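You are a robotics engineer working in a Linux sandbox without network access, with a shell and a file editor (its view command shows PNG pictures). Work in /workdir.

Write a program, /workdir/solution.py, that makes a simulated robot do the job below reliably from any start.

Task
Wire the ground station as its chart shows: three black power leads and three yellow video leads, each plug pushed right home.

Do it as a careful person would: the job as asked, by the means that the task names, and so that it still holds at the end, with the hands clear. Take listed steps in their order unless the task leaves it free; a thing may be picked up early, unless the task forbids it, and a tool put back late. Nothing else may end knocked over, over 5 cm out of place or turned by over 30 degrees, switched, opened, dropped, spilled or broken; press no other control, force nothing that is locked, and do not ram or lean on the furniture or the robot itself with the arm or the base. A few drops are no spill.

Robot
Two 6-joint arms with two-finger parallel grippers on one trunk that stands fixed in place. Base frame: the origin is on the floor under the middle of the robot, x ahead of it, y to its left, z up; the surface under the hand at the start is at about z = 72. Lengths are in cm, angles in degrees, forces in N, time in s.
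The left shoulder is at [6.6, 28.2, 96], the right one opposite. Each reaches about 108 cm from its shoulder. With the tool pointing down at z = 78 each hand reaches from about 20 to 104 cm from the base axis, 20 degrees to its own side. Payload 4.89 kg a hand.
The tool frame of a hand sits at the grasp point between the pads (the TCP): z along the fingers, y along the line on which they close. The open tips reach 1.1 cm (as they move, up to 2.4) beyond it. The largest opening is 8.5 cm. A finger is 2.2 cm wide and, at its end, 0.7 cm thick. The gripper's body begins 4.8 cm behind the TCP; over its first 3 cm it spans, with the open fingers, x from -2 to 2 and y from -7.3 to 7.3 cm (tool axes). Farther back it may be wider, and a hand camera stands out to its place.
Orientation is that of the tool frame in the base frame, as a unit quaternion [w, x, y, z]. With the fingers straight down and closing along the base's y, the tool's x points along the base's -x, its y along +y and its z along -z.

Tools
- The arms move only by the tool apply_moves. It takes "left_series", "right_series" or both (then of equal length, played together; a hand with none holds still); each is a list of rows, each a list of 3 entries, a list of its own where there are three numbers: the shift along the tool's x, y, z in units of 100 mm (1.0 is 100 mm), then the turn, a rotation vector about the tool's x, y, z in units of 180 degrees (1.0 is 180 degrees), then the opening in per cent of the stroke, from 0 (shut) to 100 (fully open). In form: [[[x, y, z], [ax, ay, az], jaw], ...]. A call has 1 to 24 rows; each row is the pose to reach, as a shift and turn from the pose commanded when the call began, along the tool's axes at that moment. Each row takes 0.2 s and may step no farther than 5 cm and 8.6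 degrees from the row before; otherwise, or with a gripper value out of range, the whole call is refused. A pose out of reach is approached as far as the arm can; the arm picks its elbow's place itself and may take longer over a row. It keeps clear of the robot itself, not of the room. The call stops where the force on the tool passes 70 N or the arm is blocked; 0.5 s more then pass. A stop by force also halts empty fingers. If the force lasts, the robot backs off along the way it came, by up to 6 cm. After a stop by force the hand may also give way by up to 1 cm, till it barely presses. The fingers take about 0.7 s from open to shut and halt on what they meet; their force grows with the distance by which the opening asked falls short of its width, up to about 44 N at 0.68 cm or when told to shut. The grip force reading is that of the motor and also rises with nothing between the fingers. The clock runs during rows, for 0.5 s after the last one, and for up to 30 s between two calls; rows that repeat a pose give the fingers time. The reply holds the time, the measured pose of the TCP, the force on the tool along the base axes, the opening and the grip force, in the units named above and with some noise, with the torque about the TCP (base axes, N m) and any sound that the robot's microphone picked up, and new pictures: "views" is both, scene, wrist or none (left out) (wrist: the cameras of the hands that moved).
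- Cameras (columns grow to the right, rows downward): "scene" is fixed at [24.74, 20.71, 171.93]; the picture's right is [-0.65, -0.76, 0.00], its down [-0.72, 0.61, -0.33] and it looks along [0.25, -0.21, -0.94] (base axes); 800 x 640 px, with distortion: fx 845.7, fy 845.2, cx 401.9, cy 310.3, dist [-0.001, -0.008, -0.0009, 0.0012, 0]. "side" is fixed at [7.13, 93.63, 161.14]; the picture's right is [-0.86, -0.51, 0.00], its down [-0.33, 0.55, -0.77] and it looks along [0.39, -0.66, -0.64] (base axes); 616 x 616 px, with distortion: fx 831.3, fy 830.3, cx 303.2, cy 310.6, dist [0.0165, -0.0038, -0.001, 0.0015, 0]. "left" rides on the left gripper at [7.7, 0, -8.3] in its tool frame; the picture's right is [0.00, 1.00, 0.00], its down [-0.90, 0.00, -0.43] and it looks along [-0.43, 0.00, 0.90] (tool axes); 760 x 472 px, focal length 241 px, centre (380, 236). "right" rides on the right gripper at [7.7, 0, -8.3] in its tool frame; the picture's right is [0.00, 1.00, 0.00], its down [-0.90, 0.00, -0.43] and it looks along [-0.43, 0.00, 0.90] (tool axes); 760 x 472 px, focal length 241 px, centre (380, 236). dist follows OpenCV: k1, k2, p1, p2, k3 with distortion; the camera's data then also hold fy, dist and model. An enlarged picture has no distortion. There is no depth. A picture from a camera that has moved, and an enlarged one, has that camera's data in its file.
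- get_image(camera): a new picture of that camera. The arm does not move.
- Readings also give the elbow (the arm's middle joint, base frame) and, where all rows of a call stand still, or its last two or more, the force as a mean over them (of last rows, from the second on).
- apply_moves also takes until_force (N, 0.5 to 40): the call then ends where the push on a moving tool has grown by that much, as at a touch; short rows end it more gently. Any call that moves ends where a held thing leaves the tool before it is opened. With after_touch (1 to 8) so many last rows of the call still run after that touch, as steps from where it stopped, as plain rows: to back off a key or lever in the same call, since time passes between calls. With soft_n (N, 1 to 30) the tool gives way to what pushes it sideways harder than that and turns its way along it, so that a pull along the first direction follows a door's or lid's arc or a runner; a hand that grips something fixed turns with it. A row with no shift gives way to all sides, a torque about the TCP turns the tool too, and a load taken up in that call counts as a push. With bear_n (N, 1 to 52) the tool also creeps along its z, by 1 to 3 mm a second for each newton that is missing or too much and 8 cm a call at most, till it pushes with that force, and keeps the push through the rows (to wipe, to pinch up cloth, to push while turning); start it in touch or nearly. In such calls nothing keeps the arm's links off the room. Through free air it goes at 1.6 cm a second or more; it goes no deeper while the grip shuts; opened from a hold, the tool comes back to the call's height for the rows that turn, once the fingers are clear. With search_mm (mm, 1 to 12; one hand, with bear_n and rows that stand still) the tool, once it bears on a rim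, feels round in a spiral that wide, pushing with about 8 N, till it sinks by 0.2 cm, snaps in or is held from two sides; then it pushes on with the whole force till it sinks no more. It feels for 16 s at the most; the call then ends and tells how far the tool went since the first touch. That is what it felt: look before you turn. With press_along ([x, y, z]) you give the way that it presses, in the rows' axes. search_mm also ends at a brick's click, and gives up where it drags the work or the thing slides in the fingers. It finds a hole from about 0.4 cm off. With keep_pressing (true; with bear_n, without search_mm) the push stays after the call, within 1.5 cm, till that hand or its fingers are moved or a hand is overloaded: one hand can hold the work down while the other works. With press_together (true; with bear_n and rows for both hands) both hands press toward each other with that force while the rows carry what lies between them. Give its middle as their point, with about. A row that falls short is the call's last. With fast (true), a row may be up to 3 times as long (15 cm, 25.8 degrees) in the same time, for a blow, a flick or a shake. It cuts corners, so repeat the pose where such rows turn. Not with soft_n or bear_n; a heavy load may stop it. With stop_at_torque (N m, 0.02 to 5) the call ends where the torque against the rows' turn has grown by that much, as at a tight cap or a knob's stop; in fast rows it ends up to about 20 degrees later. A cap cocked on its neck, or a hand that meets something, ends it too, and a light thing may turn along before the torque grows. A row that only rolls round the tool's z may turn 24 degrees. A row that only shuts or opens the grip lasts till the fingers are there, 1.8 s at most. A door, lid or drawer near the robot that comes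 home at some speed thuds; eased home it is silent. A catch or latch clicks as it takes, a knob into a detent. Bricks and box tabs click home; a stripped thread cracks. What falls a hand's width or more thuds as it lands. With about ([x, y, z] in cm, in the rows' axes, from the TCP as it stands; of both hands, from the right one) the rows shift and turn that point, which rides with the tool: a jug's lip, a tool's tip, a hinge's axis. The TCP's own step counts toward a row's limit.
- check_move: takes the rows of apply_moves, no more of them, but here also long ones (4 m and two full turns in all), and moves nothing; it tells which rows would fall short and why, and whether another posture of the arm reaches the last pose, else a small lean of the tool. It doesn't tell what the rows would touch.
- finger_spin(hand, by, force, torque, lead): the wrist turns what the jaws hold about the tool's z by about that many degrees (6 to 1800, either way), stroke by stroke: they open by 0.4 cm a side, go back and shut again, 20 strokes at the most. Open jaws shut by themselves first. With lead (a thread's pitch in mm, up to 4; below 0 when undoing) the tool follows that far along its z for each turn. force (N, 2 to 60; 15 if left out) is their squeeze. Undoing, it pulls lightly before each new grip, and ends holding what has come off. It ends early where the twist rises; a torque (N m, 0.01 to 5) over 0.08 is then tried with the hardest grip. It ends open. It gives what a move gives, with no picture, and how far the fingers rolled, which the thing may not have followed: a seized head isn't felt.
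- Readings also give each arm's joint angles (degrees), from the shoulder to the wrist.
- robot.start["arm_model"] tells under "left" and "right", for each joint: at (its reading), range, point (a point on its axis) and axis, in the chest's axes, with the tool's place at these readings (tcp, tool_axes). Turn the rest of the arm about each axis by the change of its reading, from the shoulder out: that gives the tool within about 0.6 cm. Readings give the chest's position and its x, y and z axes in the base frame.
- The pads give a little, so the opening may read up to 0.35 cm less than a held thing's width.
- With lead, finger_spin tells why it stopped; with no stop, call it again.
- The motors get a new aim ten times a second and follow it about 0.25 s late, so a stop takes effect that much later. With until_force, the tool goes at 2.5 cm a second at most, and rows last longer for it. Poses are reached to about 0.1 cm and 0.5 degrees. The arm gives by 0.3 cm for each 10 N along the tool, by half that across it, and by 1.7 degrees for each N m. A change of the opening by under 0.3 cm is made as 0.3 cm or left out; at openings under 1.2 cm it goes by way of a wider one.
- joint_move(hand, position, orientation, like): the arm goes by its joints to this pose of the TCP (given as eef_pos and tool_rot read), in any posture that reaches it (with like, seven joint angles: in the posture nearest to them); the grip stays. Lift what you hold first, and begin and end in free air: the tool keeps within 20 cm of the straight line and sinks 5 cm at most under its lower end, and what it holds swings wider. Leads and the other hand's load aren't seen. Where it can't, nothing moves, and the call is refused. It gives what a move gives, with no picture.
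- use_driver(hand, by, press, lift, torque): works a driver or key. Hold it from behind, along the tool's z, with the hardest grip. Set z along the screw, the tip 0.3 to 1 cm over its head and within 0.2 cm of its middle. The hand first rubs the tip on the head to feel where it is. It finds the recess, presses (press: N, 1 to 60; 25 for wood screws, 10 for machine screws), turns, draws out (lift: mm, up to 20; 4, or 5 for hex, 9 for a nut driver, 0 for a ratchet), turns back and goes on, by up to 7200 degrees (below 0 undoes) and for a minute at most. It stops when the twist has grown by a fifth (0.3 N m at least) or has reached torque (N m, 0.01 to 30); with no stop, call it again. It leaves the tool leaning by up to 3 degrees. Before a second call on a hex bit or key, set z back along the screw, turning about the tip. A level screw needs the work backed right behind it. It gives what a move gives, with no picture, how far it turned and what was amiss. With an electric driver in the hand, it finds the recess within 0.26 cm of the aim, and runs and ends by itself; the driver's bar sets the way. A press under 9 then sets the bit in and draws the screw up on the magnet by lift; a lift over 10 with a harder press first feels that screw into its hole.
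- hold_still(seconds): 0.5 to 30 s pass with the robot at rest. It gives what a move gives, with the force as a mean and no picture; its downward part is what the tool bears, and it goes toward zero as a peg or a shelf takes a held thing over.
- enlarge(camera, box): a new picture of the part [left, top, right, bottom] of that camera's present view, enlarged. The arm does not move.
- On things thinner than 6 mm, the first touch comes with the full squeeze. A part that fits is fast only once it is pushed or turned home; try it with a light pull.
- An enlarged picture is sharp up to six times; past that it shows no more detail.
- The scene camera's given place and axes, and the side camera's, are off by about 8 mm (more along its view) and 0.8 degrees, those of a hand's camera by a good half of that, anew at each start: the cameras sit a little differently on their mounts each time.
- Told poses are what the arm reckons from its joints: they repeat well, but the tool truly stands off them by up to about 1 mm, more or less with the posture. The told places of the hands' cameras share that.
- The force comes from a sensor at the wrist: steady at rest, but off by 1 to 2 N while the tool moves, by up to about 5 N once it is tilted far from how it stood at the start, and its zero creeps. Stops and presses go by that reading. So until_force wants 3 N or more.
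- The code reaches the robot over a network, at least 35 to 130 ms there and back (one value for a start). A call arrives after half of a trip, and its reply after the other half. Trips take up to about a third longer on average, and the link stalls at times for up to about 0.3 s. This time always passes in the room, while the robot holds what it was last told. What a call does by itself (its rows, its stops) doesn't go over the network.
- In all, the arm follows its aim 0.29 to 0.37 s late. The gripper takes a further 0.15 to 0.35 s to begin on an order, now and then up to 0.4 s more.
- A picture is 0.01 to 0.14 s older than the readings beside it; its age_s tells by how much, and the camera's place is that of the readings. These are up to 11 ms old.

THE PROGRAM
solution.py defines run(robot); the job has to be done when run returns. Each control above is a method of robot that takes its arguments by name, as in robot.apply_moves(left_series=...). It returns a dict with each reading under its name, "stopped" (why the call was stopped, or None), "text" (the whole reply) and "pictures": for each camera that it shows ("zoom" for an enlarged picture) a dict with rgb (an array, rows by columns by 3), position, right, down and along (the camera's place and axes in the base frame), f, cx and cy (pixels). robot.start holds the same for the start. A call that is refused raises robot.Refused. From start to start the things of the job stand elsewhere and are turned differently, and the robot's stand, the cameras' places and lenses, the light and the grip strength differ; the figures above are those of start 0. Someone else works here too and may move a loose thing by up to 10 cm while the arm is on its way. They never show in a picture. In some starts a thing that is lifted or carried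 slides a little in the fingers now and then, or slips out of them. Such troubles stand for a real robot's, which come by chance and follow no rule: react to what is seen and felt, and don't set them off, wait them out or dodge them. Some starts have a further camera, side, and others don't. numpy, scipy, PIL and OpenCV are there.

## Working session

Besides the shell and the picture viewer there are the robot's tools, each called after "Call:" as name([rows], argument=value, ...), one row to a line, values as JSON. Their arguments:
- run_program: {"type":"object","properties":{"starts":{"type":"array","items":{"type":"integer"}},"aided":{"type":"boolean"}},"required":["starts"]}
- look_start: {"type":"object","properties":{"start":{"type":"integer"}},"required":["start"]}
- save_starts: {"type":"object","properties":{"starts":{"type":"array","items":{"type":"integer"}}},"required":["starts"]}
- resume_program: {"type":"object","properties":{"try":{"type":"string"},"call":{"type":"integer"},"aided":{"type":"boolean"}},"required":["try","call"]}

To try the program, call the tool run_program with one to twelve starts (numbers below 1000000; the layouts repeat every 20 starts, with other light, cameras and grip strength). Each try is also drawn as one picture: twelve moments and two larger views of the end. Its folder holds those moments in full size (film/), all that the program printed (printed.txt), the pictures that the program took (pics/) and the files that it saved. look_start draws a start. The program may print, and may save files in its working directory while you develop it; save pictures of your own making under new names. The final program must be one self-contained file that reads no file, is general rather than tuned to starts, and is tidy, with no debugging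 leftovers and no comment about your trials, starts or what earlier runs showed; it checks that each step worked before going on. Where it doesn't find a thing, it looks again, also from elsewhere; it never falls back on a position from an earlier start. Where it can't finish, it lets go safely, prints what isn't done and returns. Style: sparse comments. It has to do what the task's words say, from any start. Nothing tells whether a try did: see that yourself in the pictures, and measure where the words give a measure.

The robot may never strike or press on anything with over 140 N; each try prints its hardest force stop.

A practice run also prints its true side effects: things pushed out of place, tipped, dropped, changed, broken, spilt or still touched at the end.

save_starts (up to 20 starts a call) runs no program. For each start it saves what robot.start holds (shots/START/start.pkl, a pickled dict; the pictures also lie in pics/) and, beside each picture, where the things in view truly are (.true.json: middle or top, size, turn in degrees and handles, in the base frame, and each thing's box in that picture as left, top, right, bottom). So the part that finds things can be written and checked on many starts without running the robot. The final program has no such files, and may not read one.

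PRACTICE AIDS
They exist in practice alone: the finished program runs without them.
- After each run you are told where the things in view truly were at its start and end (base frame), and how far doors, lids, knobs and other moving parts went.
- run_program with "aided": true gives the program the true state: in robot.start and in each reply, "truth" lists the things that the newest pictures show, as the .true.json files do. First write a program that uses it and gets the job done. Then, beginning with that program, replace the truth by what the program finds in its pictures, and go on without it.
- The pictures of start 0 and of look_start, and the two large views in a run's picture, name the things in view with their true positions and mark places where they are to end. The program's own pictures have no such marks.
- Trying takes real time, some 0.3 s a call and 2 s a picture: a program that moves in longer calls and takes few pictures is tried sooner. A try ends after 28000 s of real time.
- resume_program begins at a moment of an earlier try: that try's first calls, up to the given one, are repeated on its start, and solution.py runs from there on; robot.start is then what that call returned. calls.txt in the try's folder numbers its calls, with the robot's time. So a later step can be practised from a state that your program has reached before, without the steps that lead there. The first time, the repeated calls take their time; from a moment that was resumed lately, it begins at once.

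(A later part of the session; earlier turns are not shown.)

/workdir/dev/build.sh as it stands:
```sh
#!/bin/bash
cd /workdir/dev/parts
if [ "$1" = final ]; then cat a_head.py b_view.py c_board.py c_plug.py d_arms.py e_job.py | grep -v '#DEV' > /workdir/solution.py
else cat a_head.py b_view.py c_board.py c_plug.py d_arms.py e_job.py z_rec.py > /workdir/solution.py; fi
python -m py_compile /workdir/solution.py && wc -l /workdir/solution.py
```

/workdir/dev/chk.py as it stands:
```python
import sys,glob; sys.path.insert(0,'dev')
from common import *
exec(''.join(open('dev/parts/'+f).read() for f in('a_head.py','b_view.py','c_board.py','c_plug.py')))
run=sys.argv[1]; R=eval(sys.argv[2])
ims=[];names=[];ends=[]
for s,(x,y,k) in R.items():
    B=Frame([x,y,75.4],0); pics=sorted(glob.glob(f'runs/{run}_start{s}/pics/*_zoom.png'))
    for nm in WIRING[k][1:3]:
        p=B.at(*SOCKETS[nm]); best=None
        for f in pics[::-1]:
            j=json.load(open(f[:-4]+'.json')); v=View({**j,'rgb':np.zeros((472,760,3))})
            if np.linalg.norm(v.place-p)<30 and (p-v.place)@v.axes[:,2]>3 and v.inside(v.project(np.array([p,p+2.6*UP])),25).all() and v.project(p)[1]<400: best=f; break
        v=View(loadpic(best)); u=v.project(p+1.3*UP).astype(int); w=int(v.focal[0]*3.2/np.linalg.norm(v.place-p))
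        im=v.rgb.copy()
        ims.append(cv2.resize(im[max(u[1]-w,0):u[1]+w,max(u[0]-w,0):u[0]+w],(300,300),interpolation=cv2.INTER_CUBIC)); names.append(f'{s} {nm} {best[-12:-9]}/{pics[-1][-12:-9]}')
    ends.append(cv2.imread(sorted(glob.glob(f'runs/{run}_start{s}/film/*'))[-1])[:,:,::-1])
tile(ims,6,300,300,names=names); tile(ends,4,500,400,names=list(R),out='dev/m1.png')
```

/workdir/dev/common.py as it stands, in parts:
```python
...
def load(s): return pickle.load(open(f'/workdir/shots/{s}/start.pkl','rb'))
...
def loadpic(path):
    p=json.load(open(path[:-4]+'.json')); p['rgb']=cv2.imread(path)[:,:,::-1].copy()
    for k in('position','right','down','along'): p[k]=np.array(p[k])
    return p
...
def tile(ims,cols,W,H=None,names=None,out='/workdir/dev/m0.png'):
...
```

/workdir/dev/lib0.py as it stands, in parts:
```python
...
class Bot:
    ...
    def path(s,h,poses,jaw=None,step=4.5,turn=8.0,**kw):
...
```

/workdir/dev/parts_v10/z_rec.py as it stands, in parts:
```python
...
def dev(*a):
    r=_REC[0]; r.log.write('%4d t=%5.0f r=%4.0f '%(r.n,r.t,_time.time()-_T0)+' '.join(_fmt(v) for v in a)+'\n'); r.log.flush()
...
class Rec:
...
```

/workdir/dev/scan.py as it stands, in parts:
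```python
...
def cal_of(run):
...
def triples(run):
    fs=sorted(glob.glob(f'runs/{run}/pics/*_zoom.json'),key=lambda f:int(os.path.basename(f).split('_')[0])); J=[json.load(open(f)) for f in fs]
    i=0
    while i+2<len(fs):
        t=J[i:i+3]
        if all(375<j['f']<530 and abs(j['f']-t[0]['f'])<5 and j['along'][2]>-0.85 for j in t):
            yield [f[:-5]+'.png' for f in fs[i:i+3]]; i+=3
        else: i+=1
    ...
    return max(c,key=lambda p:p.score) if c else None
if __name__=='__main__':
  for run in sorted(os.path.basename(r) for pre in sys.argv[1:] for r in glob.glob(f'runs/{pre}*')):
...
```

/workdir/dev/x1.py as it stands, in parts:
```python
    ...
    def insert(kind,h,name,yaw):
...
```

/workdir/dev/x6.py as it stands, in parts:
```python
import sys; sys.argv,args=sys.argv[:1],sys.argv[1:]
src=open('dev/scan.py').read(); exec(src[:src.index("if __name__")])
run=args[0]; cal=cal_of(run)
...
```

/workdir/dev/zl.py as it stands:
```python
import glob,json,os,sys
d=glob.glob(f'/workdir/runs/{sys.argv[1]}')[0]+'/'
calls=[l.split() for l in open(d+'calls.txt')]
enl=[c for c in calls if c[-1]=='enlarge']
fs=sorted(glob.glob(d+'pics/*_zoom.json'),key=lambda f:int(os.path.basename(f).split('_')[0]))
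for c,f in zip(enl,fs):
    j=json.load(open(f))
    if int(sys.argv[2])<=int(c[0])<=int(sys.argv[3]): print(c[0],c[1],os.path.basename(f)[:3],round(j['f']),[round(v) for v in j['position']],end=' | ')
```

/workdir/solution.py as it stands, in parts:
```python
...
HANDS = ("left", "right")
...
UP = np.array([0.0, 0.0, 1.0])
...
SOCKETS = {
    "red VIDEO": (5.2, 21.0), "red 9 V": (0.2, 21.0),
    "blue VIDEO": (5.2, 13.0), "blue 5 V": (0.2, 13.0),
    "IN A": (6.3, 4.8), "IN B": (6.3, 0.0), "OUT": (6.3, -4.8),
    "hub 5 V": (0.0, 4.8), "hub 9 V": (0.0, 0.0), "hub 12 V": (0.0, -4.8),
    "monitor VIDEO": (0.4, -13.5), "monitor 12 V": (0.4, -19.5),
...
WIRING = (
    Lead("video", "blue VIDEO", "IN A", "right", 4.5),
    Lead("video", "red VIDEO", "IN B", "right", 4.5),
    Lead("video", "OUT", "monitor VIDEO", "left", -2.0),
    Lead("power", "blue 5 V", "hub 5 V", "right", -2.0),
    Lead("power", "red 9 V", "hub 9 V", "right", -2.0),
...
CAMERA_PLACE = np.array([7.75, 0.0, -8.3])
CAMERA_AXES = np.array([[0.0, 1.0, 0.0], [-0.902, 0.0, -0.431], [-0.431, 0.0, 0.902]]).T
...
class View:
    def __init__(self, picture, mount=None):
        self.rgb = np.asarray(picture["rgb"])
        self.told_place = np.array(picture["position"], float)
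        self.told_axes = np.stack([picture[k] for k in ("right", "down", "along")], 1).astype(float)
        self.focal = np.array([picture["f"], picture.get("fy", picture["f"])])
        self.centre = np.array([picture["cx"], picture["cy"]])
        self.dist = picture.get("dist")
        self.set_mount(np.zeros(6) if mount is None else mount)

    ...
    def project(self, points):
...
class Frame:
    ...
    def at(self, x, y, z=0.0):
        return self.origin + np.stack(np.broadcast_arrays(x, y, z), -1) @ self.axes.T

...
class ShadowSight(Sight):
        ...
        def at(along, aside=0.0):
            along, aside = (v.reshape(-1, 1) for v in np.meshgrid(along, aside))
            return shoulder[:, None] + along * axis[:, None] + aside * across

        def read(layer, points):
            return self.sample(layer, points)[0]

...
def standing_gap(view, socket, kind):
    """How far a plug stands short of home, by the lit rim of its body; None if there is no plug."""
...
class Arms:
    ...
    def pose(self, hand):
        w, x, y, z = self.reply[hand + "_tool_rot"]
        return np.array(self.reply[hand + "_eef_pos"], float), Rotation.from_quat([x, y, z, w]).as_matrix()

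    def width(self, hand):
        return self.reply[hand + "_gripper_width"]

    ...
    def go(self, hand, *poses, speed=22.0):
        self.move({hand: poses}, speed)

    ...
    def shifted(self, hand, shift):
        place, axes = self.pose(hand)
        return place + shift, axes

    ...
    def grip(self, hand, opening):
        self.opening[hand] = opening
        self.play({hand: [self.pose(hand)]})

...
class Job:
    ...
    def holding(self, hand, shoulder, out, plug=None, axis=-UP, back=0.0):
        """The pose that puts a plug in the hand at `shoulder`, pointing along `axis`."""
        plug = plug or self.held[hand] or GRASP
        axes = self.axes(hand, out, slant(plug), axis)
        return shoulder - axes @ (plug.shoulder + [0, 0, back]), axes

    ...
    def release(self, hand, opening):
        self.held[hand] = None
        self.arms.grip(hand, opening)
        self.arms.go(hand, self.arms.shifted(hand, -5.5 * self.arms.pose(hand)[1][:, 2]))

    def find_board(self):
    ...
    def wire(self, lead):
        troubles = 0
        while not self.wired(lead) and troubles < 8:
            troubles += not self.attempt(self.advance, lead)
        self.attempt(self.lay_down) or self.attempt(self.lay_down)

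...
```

View /workdir/dev/m0.png

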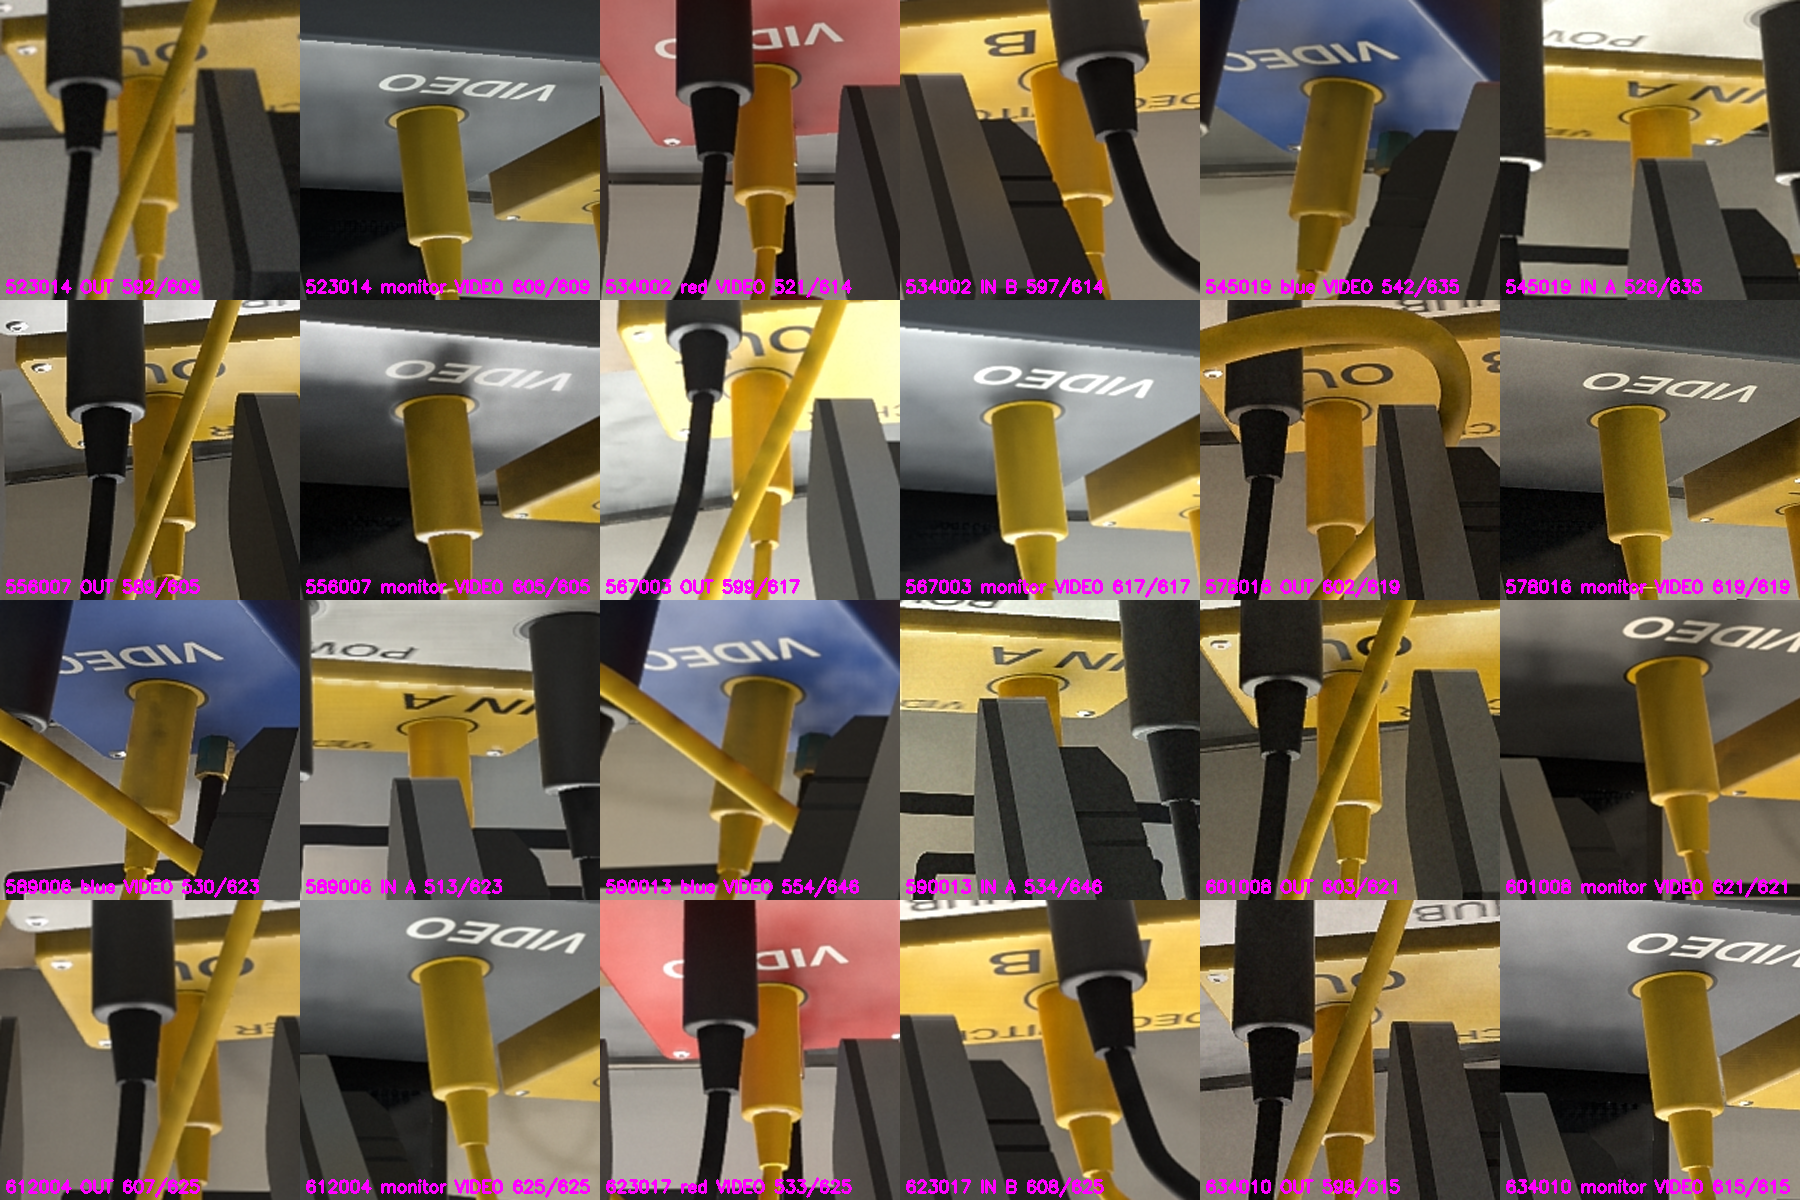

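View /workdir/dev/m1.png

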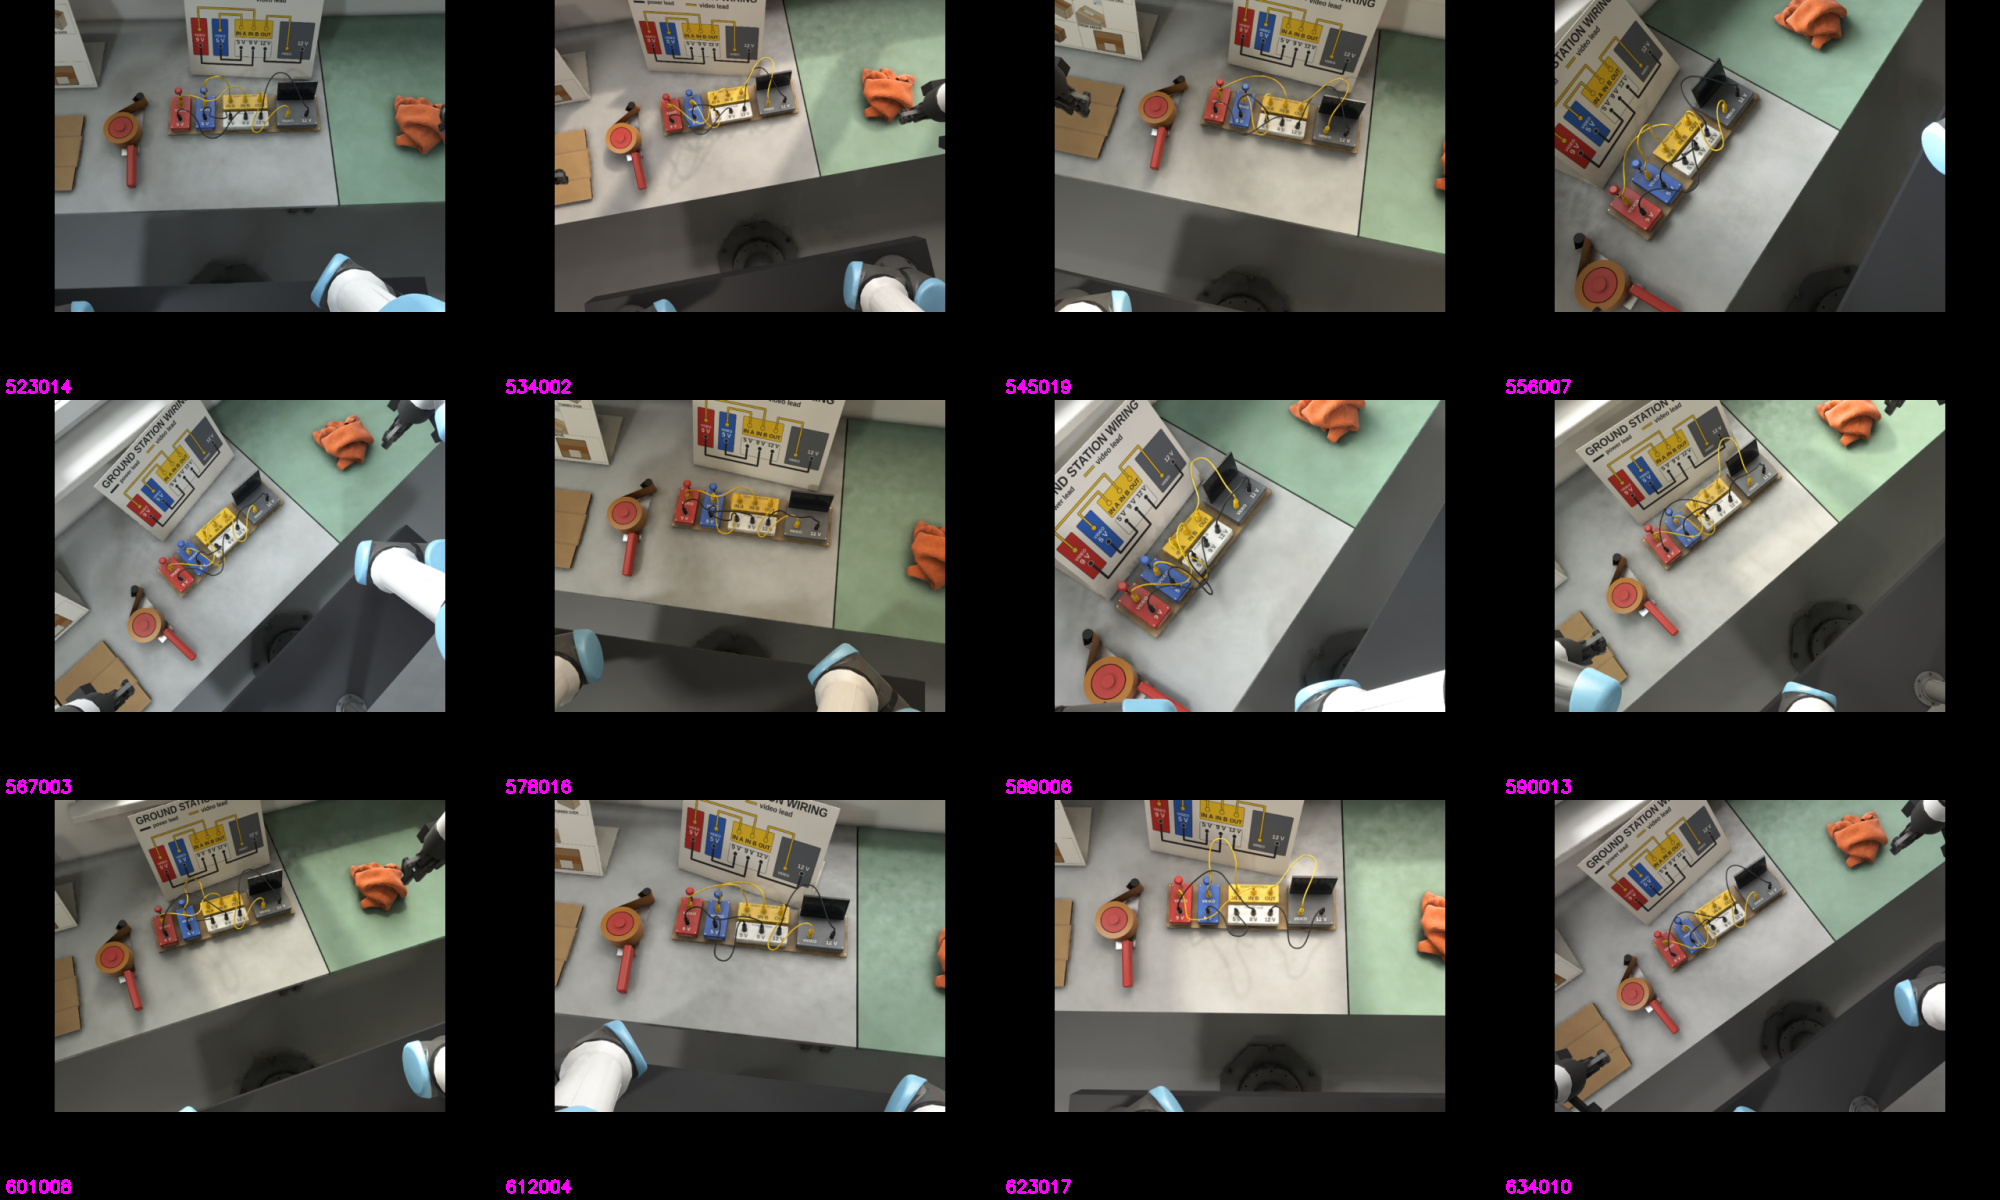

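```bash
cd /workdir; cat > dev/x7.py <<'EOF'
import sys; sys.argv,args=sys.argv[:1],sys.argv[1:]
src=open('dev/scan.py').read(); exec(src[:src.index("if __name__")])
KIND={n:l.kind for l in WIRING for n in (l.left,l.right)}; HAND={getattr(l,h):h for l in WIRING for h in HANDS}
ims=[];names=[]
for run,want in eval(args[0]).items():
    cal=cal_of(run); last={}
    for f in sorted(glob.glob(f'runs/{run}/pics/*_zoom.json')):
        j=json.load(open(f))
        if not 715<j['f']<730 or j['along'][2]<-0.85: continue
        p=loadpic(f[:-5]+'.png'); ca=np.stack([p[k] for k in('right','down','along')],1); A=ca@np.linalg.inv(CAMERA_AXES); tip=p['position']-A@CAMERA_PLACE+A[:,2]*7.38
        name=min(SOCKETS,key=lambda n:np.linalg.norm((Frame(*cal['boards'][HAND[n]]).at(*SOCKETS[n])-tip)[:2])); last[name]=p
    for name in want:
        h=HAND[name]; v=View(last[name],cal['mount'][h]); s=Frame(*cal['boards'][h]).at(*SOCKETS[name]); g=standing_gap(v,s,KIND[name])
        u=v.project(s+1.3*UP).astype(int); w=int(v.focal[0]*2.6/np.linalg.norm(v.place-s))
        ims.append(cv2.resize(v.rgb[max(u[1]-w,0):u[1]+w,max(u[0]-w,0):u[0]+w],(360,360),interpolation=cv2.INTER_CUBIC)); names.append(f'{run[9:]} {name} {g:.2f}')
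print(names); tile(ims,5,360,360,names=names)
EOF
python dev/x7.py "{'043_start623017':['red 9 V','hub 12 V','hub 5 V','blue 5 V','hub 9 V'],'043_start612004':['hub 9 V','hub 5 V'],'043_start578016':['red 9 V'],'043_start590013':['hub 12 V'],'041_start467000':['monitor 12 V']}"; cmp solution.py dev/final_v5.py && echo final
```

```text
['623017 red 9 V 0.10', '623017 hub 12 V 0.06', '623017 hub 5 V -0.06', '623017 blue 5 V -0.04', '623017 hub 9 V -0.08', '612004 hub 9 V 0.08', '612004 hub 5 V 0.08', '578016 red 9 V 0.00', '590013 hub 12 V 0.08', '467000 monitor 12 V 0.06']
final
```

View /workdir/dev/m0.png

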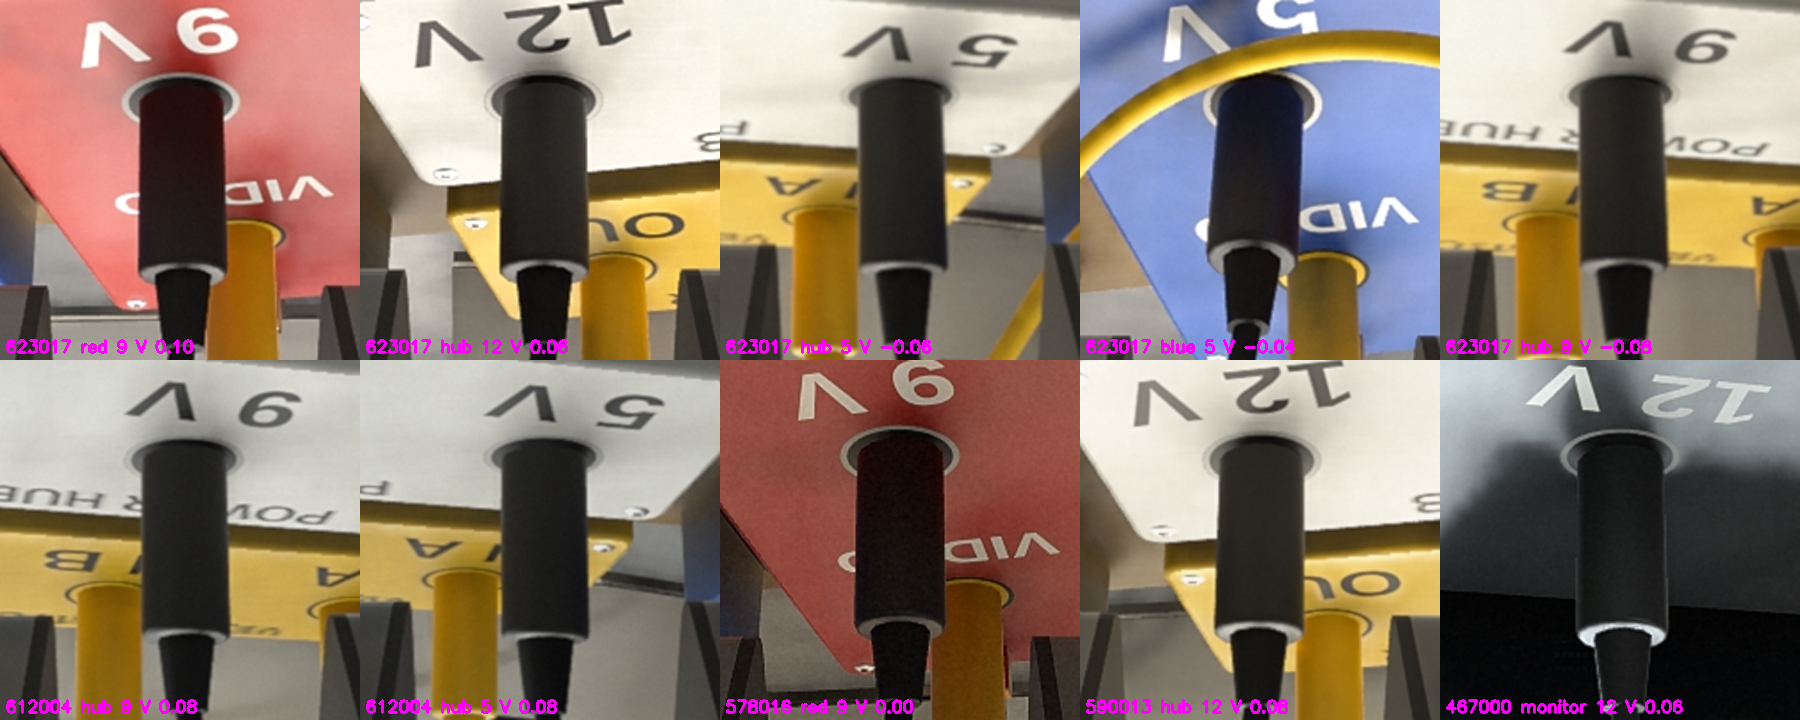

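```bash
cd /workdir; dev/build.sh; cat >> solution.py <<'EOF'


class Stop(Exception): pass
def run(robot):
    robot=Rec(robot); job=Job(robot); arms=job.arms
    job.find_board()
    def T(tag,h):
        r=robot.get_image(camera=h); t=r['truth']; t=t['things'] if isinstance(t,dict) else t
        p=arms.pose(h)[0]; c=[q for q in t if q['name'].startswith('power plug')]
        if not c: dev(tag,'none'); return None
        q=min(c,key=lambda q:np.linalg.norm(np.array(q['centre'])-p))
        dev('T',tag,h,q['centre'],'tilt',q['tilt'],'hand',p,'F',np.array(arms.reply[h+'_force']),'w',arms.width(h),dict(arms.sounds))
        return q
    op=arms.press
    def press(h,**o):
        T('before',h); op(h,**o); T('pressed',h)
    arms.press=press
    oi=job.inspect
    def inspect(h,socket,kind):
        g=oi(h,socket,kind); q=T('released',h); dev('gap',g)
        if q and q['centre'][2]>76.85:
            dev('FULL',q)
            arms.go(h,*(job.holding(h,socket,12,back=b) for b in (3,0)),speed=10); arms.grip(h,0); T('regripped',h)
            idle=arms.reply[h+'_force'][2]
            op(h); T('again',h)
            arms.go(h,arms.shifted(h,0.018*(arms.reply[h+'_force'][2]-idle)*UP))
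            job.release(h,2.8); T('released2',h); dev('gap',oi(h,socket,kind))
            arms.go(h,*(job.holding(h,socket,12,back=b) for b in (3,0)),speed=10); arms.grip(h,0)
            for k in range(7):
                arms.go(h,arms.shifted(h,0.12*(k+1)*UP)); T('pull%d'%k,h)
                if arms.sounds['pop']: break
            raise Stop
        return g
    job.inspect=inspect
    try:
        for k in (3,5): job.wire(WIRING[k])
    except Stop: pass
EOF
python -m py_compile solution.py
```

```text
1337 /workdir/solution.py
```

Call:
run_program(starts=[623017,612004,590013], aided=true)

```text
start 623017: the program ran to its end; ended at 523 s after 221 calls; force stops 0; side effects: none; picture: runs/044_start623017/film.png
truly, at the start (base frame, cm): power lead middle [41.3, 35.8, 72.3]; power plug middle [41.8, 25.4, 72.6], turned -75.0 degrees; power plug middle [45.1, 26.1, 72.6], turned -81.0 degrees; power lead middle [47.5, 35.2, 72.3]; power plug middle [49.3, 25.0, 72.6], turned -81.0 degrees; power plug middle [52.5, 26.1, 72.6], turned -73.0 degrees; power lead middle [58.6, 27.3, 72.2]; power plug middle [55.0, 17.7, 72.6], turned -52.0 degrees; power plug middle [58.3, 16.8, 72.6], turned -69.0 degrees; video lead middle [47.5, 2.8, 72.3]; video plug middle [42.7, 12.3, 72.6], turned -11.0 degrees; video plug middle [46.0, 13.3, 72.6], turned 0.0 degrees; video lead middle [54.8, -3.5, 72.3]; video plug middle [47.7, 4.4, 72.6], turned 133.0 degrees; video plug middle [50.6, 6.2, 72.6], turned -6.0 degrees; video lead middle [59.0, -4.5, 72.7]
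truly, at the end (base frame, cm): power lead middle [70.9, -2.0, 82.3]; power plug middle [65.4, 4.7, 76.8], turned -66.0 degrees; power plug middle [65.8, -10.0, 76.8], turned 127.0 degrees; power lead middle [47.5, 35.2, 72.3]; power plug middle [49.3, 25.0, 72.6], turned -81.0 degrees; power plug middle [52.5, 26.1, 72.6], turned -73.0 degrees; power lead middle [71.1, 19.6, 80.9]; power plug middle [65.6, 22.5, 76.8], turned -71.0 degrees; power plug middle [65.4, 14.3, 76.8], turned 133.0 degrees; video lead middle [47.5, 2.8, 72.3]; video plug middle [42.7, 12.3, 72.6], turned -12.0 degrees; video plug middle [46.0, 13.2, 72.6], turned -122.0 degrees; video lead middle [54.8, -3.5, 72.3]; video plug middle [47.7, 4.4, 72.6], turned 124.0 degrees; video plug middle [50.6, 6.2, 72.6], turned -6.0 degrees; video lead middle [59.0, -4.5, 72.7]

start 612004: the program ran to its end; ended at 300 s after 143 calls; force stops 0; side effects: gs power3 b is still touched; picture: runs/044_start612004/film.png
truly, at the start (base frame, cm): power lead middle [37.2, 27.6, 72.4]; power plug middle [31.5, 18.8, 72.6], turned -21.0 degrees; power plug middle [34.8, 17.6, 72.6], turned -17.0 degrees; power lead middle [38.5, 21.1, 72.3]; power plug middle [38.5, 10.6, 72.6], turned -44.0 degrees; power plug middle [41.9, 11.3, 72.6], turned -92.0 degrees; power lead middle [48.1, 17.4, 72.3]; power plug middle [45.5, 7.3, 72.6], turned -92.0 degrees; power plug middle [48.9, 7.0, 72.6], turned -97.0 degrees; video lead middle [32.6, -3.8, 72.3]; video plug middle [30.8, 6.6, 72.6], turned -72.0 degrees; video plug middle [34.2, 6.7, 72.6], turned -172.0 degrees; video lead middle [38.0, -10.8, 72.4]; video plug middle [39.2, -0.4, 72.6], turned 178.0 degrees; video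 plug middle [42.6, -1.8, 72.7], turned -2.0 degrees; video lead middle [48.1, -11.7, 72.3]
truly, at the end (base frame, cm): power lead middle [37.2, 27.6, 72.4]; power plug middle [31.5, 18.8, 72.6], turned -21.0 degrees; power plug middle [34.8, 17.6, 72.6], turned -17.0 degrees; power lead middle [38.5, 21.1, 72.3]; power plug middle [38.5, 10.6, 72.6], turned -44.0 degrees; power plug middle [41.9, 11.3, 72.6], turned -92.0 degrees; power lead middle [53.1, 12.2, 86.3]; power plug middle [55.4, 9.3, 76.8], turned 83.0 degrees; power plug middle [55.7, 17.5, 77.8], turned -70.0 degrees; video lead middle [32.6, -3.8, 72.3]; video plug middle [30.8, 6.6, 72.6], turned -72.0 degrees; video plug middle [34.2, 6.7, 72.6], turned -172.0 degrees; video lead middle [38.0, -10.8, 72.4]; video plug middle [39.2, -0.4, 72.6], turned 178.0 degrees; video plug middle [42.6, -1.8, 72.7], turned -2.0 degrees; video lead middle [48.1, -11.7, 72.3]

start 590013: the program ran to its end; ended at 514 s after 219 calls; force stops 0; side effects: none; picture: runs/044_start590013/film.png
truly, at the start (base frame, cm): power lead middle [52.6, 34.8, 72.3]; power plug middle [47.8, 25.6, 72.6], turned -87.0 degrees; power plug middle [51.1, 24.5, 72.6], turned -96.0 degrees; power lead middle [46.8, 22.7, 72.6]; power plug middle [48.7, 12.5, 72.6], turned 15.0 degrees; power plug middle [51.8, 13.8, 72.6], turned 19.0 degrees; power lead middle [58.9, 21.8, 72.3]; power plug middle [60.8, 11.6, 72.6], turned -67.0 degrees; power plug middle [64.0, 12.8, 72.6], turned -72.0 degrees; video lead middle [48.0, -8.2, 72.3]; video plug middle [45.2, 2.0, 72.6], turned -28.0 degrees; video plug middle [48.6, 2.4, 72.6], turned -140.0 degrees; video lead middle [54.5, -5.3, 72.3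]; video plug middle [53.5, 5.3, 72.6], turned -38.0 degrees; video plug middle [56.9, 5.0, 72.6], turned -150.0 degrees; video lead middle [63.5, -5.3, 72.3]
truly, at the end (base frame, cm): power lead middle [52.6, 34.8, 72.3]; power plug middle [47.8, 25.6, 72.6], turned -69.0 degrees; power plug middle [51.1, 24.5, 72.6], turned -96.0 degrees; power lead middle [75.9, -2.0, 82.3]; power plug middle [70.4, 4.7, 76.8], turned -56.0 degrees; power plug middle [70.8, -10.0, 76.8], turned 138.0 degrees; power lead middle [67.7, 16.8, 85.2]; power plug middle [70.4, 14.3, 76.8], turned 87.0 degrees; power plug middle [70.6, 22.5, 76.8], turned -68.0 degrees; video lead middle [48.0, -8.2, 72.3]; video plug middle [45.2, 2.0, 72.6], turned -28.0 degrees; video plug middle [48.6, 2.4, 72.6], turned -140.0 degrees; video lead middle [54.6, -5.3, 72.3]; video plug middle [53.7, 5.2, 72.6], turned -167.0 degrees; video plug middle [56.9, 5.0, 72.6], turned -150.0 degrees; video lead middle [63.5, -5.3, 72.3]
```

```bash
cd /workdir; cp dev/final_v5.py solution.py; for r in runs/044_*; do echo == $r; grep -E " T |gap|FULL|heard|pushed|grasp|socket" $r/log.txt | cut -c14-260; done
```

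```text
== runs/044_start590013
r= 268 grasp left [-0.00 0.08 -0.00] 0.99 1.24
r= 313 grasp right [-0.01 0.00 -0.01] 0.99 1.24
r= 353 grasp right [-0.03 -0.08 -0.03] 1.00 1.24
r= 353 socket hub 5 V [-0.00 -0.01 0.00]
r= 386 T before right (70.40, 14.30, 77.30) tilt 0 hand [69.13 13.99 78.97] F [0.80 -0.60 0.70] w 1.24 {}
r= 393    [seat] heard: snap
r= 394 T pressed right (70.40, 14.30, 76.80) tilt 0 hand [69.12 14.03 78.39] F [-3.10 -6.60 33.30] w 1.24 {'snap': 1}
r= 397 pushed [0.11 0.03 -0.09] True
r= 406 T released right (70.40, 14.30, 76.80) tilt 0 hand [65.47 13.24 81.08] F [0.60 -0.20 0.00] w 2.81 {'snap': 1}
r= 406 gap -0.06
r= 406 gap hub 5 V -0.06
r= 469 grasp left [-0.01 0.00 -0.02] 0.99 1.24
r= 469 socket blue 5 V [-0.00 -0.00 0.00]
r= 500 T before left (70.60, 22.50, 77.40) tilt 1 hand [69.68 22.73 79.15] F [2.80 1.50 -1.30] w 1.24 {'snap': 1}
r= 505    [seat] heard: snap
r= 506 T pressed left (70.60, 22.50, 76.80) tilt 0 hand [69.66 22.72 78.43] F [-5.90 4.30 33.20] w 1.24 {'snap': 2}
r= 508 pushed [0.06 -0.01 -0.13] True
r= 514 T released left (70.60, 22.50, 76.80) tilt 1 hand [66.67 23.38 81.94] F [2.00 0.90 -0.30] w 2.76 {'snap': 2}
r= 514 gap 0.00
r= 514 gap blue 5 V 0.00
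r= 717 grasp left [-0.03 0.04 -0.04] 0.99 1.20
r= 822 grasp right [0.04 0.02 0.04] 0.99 1.24
r= 879 grasp left [-0.04 0.05 -0.07] 0.99 1.20
r= 879 socket hub 12 V [-0.01 -0.00 0.00]
r= 908 T before left (70.40, 4.70, 77.40) tilt 0 hand [69.46 4.90 79.10] F [2.30 2.00 -1.70] w 1.20 {'snap': 2}
r= 915    [seat] heard: snap
r= 916 T pressed left (70.40, 4.70, 76.80) tilt 0 hand [69.44 4.91 78.47] F [-5.10 4.90 34.40] w 1.20 {'snap': 3}
r= 919 pushed [0.05 0.04 -0.04] True
r= 929 T released left (70.40, 4.70, 76.80) tilt 0 hand [66.45 5.53 81.92] F [1.60 1.10 0.10] w 2.81 {'snap': 3}
r= 929 gap -0.02
r= 929 gap hub 12 V -0.02
r= 979 grasp right [0.08 0.02 0.08] 0.53 1.24
r= 979 socket monitor 12 V [-0.03 0.01 0.00]
r=1002 T before right (70.80, -10.00, 77.50) tilt 1 hand [69.43 -10.29 79.24] F [0.20 0.70 5.90] w 1.24 {'snap': 3}
r=1007    [seat] heard: snap
r=1008 T pressed right (70.80, -10.00, 76.80) tilt 0 hand [69.43 -10.30 78.45] F [-3.00 0.60 32.70] w 1.24 {'snap': 4}
r=1009 pushed [0.07 0.08 -0.12] True
r=1013 T released right (70.80, -10.00, 76.80) tilt 0 hand [65.85 -11.17 81.36] F [0.40 -0.50 0.00] w 2.83 {'snap': 4}
r=1013 gap -0.04
r=1013 gap monitor 12 V -0.04
== runs/044_start612004
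r= 282 grasp left [-0.01 0.07 -0.02] 0.99 1.24
r= 339 grasp right [0.02 -0.13 0.02] 1.00 1.24
r= 381 grasp right [-0.02 -0.16 -0.02] 1.00 1.24
r= 381 socket hub 5 V [0.04 0.02 0.00]
r= 424 T before right (55.50, 9.40, 77.40) tilt 2 hand [54.24 9.08 79.07] F [-0.60 2.80 -3.20] w 1.24 {}
r= 431    [seat] heard: snap
r= 431 T pressed right (55.40, 9.30, 76.80) tilt 1 hand [54.16 9.07 78.40] F [-7.00 -3.60 34.10] w 1.24 {'snap': 1}
r= 434 pushed [-0.05 -0.03 0.01] True
r= 444 T released right (55.40, 9.30, 76.80) tilt 1 hand [50.73 8.30 81.29] F [-0.40 3.20 -2.60] w 2.75 {'snap': 1}
r= 444 gap -0.04
r= 444 gap hub 5 V -0.04
r= 508 grasp left [-0.04 0.04 -0.07] 0.99 1.24
r= 508 socket blue 5 V [0.05 -0.01 0.00]
r= 544 T before left (55.80, 17.50, 77.40) tilt 6 hand [54.70 17.74 79.09] F [2.50 -1.20 -1.60] w 1.24 {'snap': 1}
r= 549    [seat] heard: snap
r= 550 T pressed left (55.70, 17.50, 76.80) tilt 5 hand [54.60 17.74 78.49] F [-5.40 0.70 33.00] w 1.24 {'snap': 2}
r= 552 pushed [-0.05 -0.01 0.08] True
r= 583 T released left (55.70, 17.50, 76.90) tilt 3 hand [52.00 18.32 83.30] F [2.00 -0.80 0.70] w 2.81 {'snap': 2}
r= 583 gap 0.12
r= 583 FULL {'name': 'power plug', 'centre': [55.7, 17.5, 76.9], 'size': [1.2, 1.2, 4.6], 'yaw': -70.0, 'tilt': 3, 'foot_top_z': [74.5, 79.2]}
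r= 589 T regripped left (55.70, 17.50, 76.90) tilt 3 hand [54.83 17.69 78.48] F [1.70 -0.80 0.70] w 1.24 {'snap': 2}
r= 596 T again left (55.70, 17.50, 76.80) tilt 2 hand [54.74 17.71 78.39] F [-3.10 1.70 35.30] w 1.24 {'snap': 2}
r= 605 T released2 left (55.70, 17.50, 76.80) tilt 2 hand [52.11 18.33 82.28] F [2.20 -1.20 0.00] w 2.81 {'snap': 2}
r= 606 gap 0.04
r= 615 T pull0 left (55.60, 17.50, 76.80) tilt 2 hand [54.83 17.71 78.56] F [2.00 -1.00 -2.10] w 1.24 {'snap': 2}
r= 618 T pull1 left (55.70, 17.50, 76.90) tilt 2 hand [54.84 17.71 78.60] F [0.90 -0.50 -7.50] w 1.24 {'snap': 2}
r= 622    [seat] heard: pop
r= 623 T pull2 left (55.70, 17.50, 77.80) tilt 2 hand [54.84 17.72 79.48] F [-0.40 0.10 1.50] w 1.24 {'snap': 2, 'pop': 1}
== runs/044_start623017
r= 267 grasp left [-0.01 0.03 -0.01] 0.99 1.23
r= 312 grasp right [0.03 -0.08 0.03] 1.00 1.23
r= 350 grasp right [0.03 -0.03 0.03] 1.00 1.23
r= 350 socket hub 5 V [-0.01 0.01 0.00]
r= 380 T before right (65.40, 14.30, 77.30) tilt 1 hand [64.23 14.09 79.03] F [-1.00 2.60 0.40] w 1.23 {}
r= 386    [seat] heard: snap
r= 387 T pressed right (65.40, 14.30, 76.80) tilt 0 hand [64.15 14.09 78.53] F [-5.70 -3.30 35.30] w 1.23 {'snap': 1}
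r= 391 pushed [0.02 0.04 -0.02] True
r= 401 T released right (65.40, 14.30, 76.80) tilt 1 hand [60.55 13.28 81.26] F [-1.50 2.40 -1.10] w 2.79 {'snap': 1}
r= 401 gap -0.08
r= 401 gap hub 5 V -0.08
r= 457 grasp left [-0.00 0.10 -0.00] 0.98 1.23
r= 457 socket blue 5 V [0.01 0.00 0.00]
r= 493 T before left (65.60, 22.50, 77.40) tilt 0 hand [64.49 22.81 79.15] F [-0.10 -0.90 -1.70] w 1.23 {'snap': 1}
r= 499    [seat] heard: snap
r= 500 T pressed left (65.60, 22.50, 76.80) tilt 0 hand [64.46 22.83 78.53] F [-7.60 0.20 34.10] w 1.23 {'snap': 2}
r= 502 pushed [-0.01 0.01 -0.02] True
r= 508 T released left (65.60, 22.50, 76.80) tilt 0 hand [61.64 23.40 82.14] F [-0.40 -0.70 -0.80] w 2.79 {'snap': 2}
r= 508 gap -0.04
r= 508 gap blue 5 V -0.04
r= 720 grasp left [-0.01 0.04 -0.01] 0.99 1.23
r= 822 grasp right [-0.03 -0.07 -0.03] 1.00 1.23
r= 878 grasp left [-0.02 0.11 -0.03] 0.99 1.23
r= 878 socket hub 12 V [0.07 -0.00 0.00]
r= 911 T before left (65.40, 4.70, 77.40) tilt 1 hand [64.29 5.02 79.11] F [-0.30 -0.20 -2.20] w 1.23 {'snap': 2}
r= 918    [seat] heard: snap
r= 919 T pressed left (65.40, 4.70, 76.80) tilt 1 hand [64.27 5.05 78.46] F [-8.90 4.00 34.40] w 1.23 {'snap': 3}
r= 922 pushed [-0.02 0.02 -0.03] True
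r= 930 T released left (65.40, 4.70, 76.80) tilt 1 hand [61.26 5.65 81.76] F [-0.60 -0.40 -1.40] w 2.76 {'snap': 3}
r= 930 gap -0.04
r= 930 gap hub 12 V -0.04
r= 979 grasp right [0.05 -0.05 0.05] 0.59 1.23
r= 979 socket monitor 12 V [-0.05 -0.01 0.00]
r=1004 T before right (65.90, -10.00, 77.30) tilt 1 hand [64.71 -10.20 78.91] F [-0.80 2.70 0.50] w 1.23 {'snap': 3}
r=1008    [seat] heard: snap
r=1009 T pressed right (65.80, -10.00, 76.80) tilt 0 hand [64.60 -10.23 78.43] F [-4.60 0.00 35.60] w 1.23 {'snap': 4}
r=1011 pushed [0.11 -0.02 -0.03] True
r=1017 T released right (65.80, -10.00, 76.80) tilt 0 hand [61.00 -11.02 81.41] F [-1.00 2.80 -0.90] w 2.79 {'snap': 4}
r=1017 gap -0.08
r=1017 gap monitor 12 V -0.08
```

```bash
cd /workdir; cmp solution.py runs/043_start523014/solution.py && echo "solution.py is the file of batch 043"; python -m py_compile solution.py && echo compiles; grep -nE 'DEV|dev\(|note\(|truth|open\(|pickle|imwrite' solution.py; grep -n '#' solution.py; grep -n "print(" solution.py; cat runs/043_*/printed.txt; python dev/zl.py 043_start590013 1 590 | tr '|' '\n' | awk '$4>400 && $4<490 {printf "%s|",$0}'; echo; grep -n hold_still runs/043_start590013/calls.txt | cut -d: -f2 | tr '\n' ';'; python dev/chk.py 041 "{401003:(55.4,-10.5,2),412014:(65.4,-10.5,2),423016:(55.4,-5.5,0),434007:(65.4,-5.5,2),445012:(65.4,4.5,1),456011:(55.4,-.5,2),467000:(60.4,-.5,0),478019:(70.4,-.5,1),489009:(60.4,-.5,2),490015:(65.4,-.5,1),501001:(65.5,-.5,2),512005:(70.4,4.5,1)}"; python - <<'EOF'
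import sys,glob; sys.path.insert(0,'dev')
from common import *
rs=sorted(glob.glob('runs/037_*'))
tile([cv2.imread(sorted(glob.glob(r+'/film/*'))[-1])[:,:,::-1] for r in rs],4,500,400,names=[r[-6:] for r in rs],out='dev/m1.png')
EOF
```

```text
solution.py is the file of batch 043
compiles
19:# Board frame: origin at the hub's 9 V socket, x to the back, y to the left.
27:# The chart, back row first. Each hand seats the plug on its side; `trail` is where the slack goes.
298:# Weights of the two flanks, the two sides of the neck, the front rim, the rear rim and the pin.
668:            # A plug may snap under a light touch and still stand short of home.
731:# Among cords the hand goes this slowly, so that it stops before a snagged one lifts its plugs.
733:# A hanging plug is still found when the hand that holds its lead falls this far short.
875:                # The loops of the front row will hang over this place later.
920:                # Where the pictures keep disagreeing, the fingers have to tell.
957:        # Drawn out lengthwise, a lead does not lift others that lie across it.
968:        # It may be threaded through another lead's loop, which falls away only once it is lifted right out.
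1120:                # Down there a cord may hide the plug's front.
1259:            print(f"{step.__name__}: {trouble}")
1285:            print(f"Not done: the {lead.kind} lead from {lead.left} to {lead.right}.")
advance: stopped in row 7 (right hand): the held thing left the tool; the commanded pose is now the measured one
32 72.7 041 483 [56, 4, 107] | 120 289.3 150 483 [56, 4, 107] | 208 512.5 248 483 [56, 4, 107] | 297 736.1 344 483 [56, 14, 107] | 317 800.1 365 483 [56, 14, 107] | 413 1055.6 466 483 [56, 14, 107] | 504 1285.7 561 483 [56, 14, 107] |
53 149.4 s hold_still;69 174.3 s hold_still;140 364.5 s hold_still;158 395.6 s hold_still;229 588.2 s hold_still;247 619.5 s hold_still;314 791.5 s hold_still;335 865.6 s hold_still;353 897.2 s hold_still;433 1132.4 s hold_still;451 1164.3 s hold_still;525 1361.7 s hold_still;543 1393.5 s hold_still;
```

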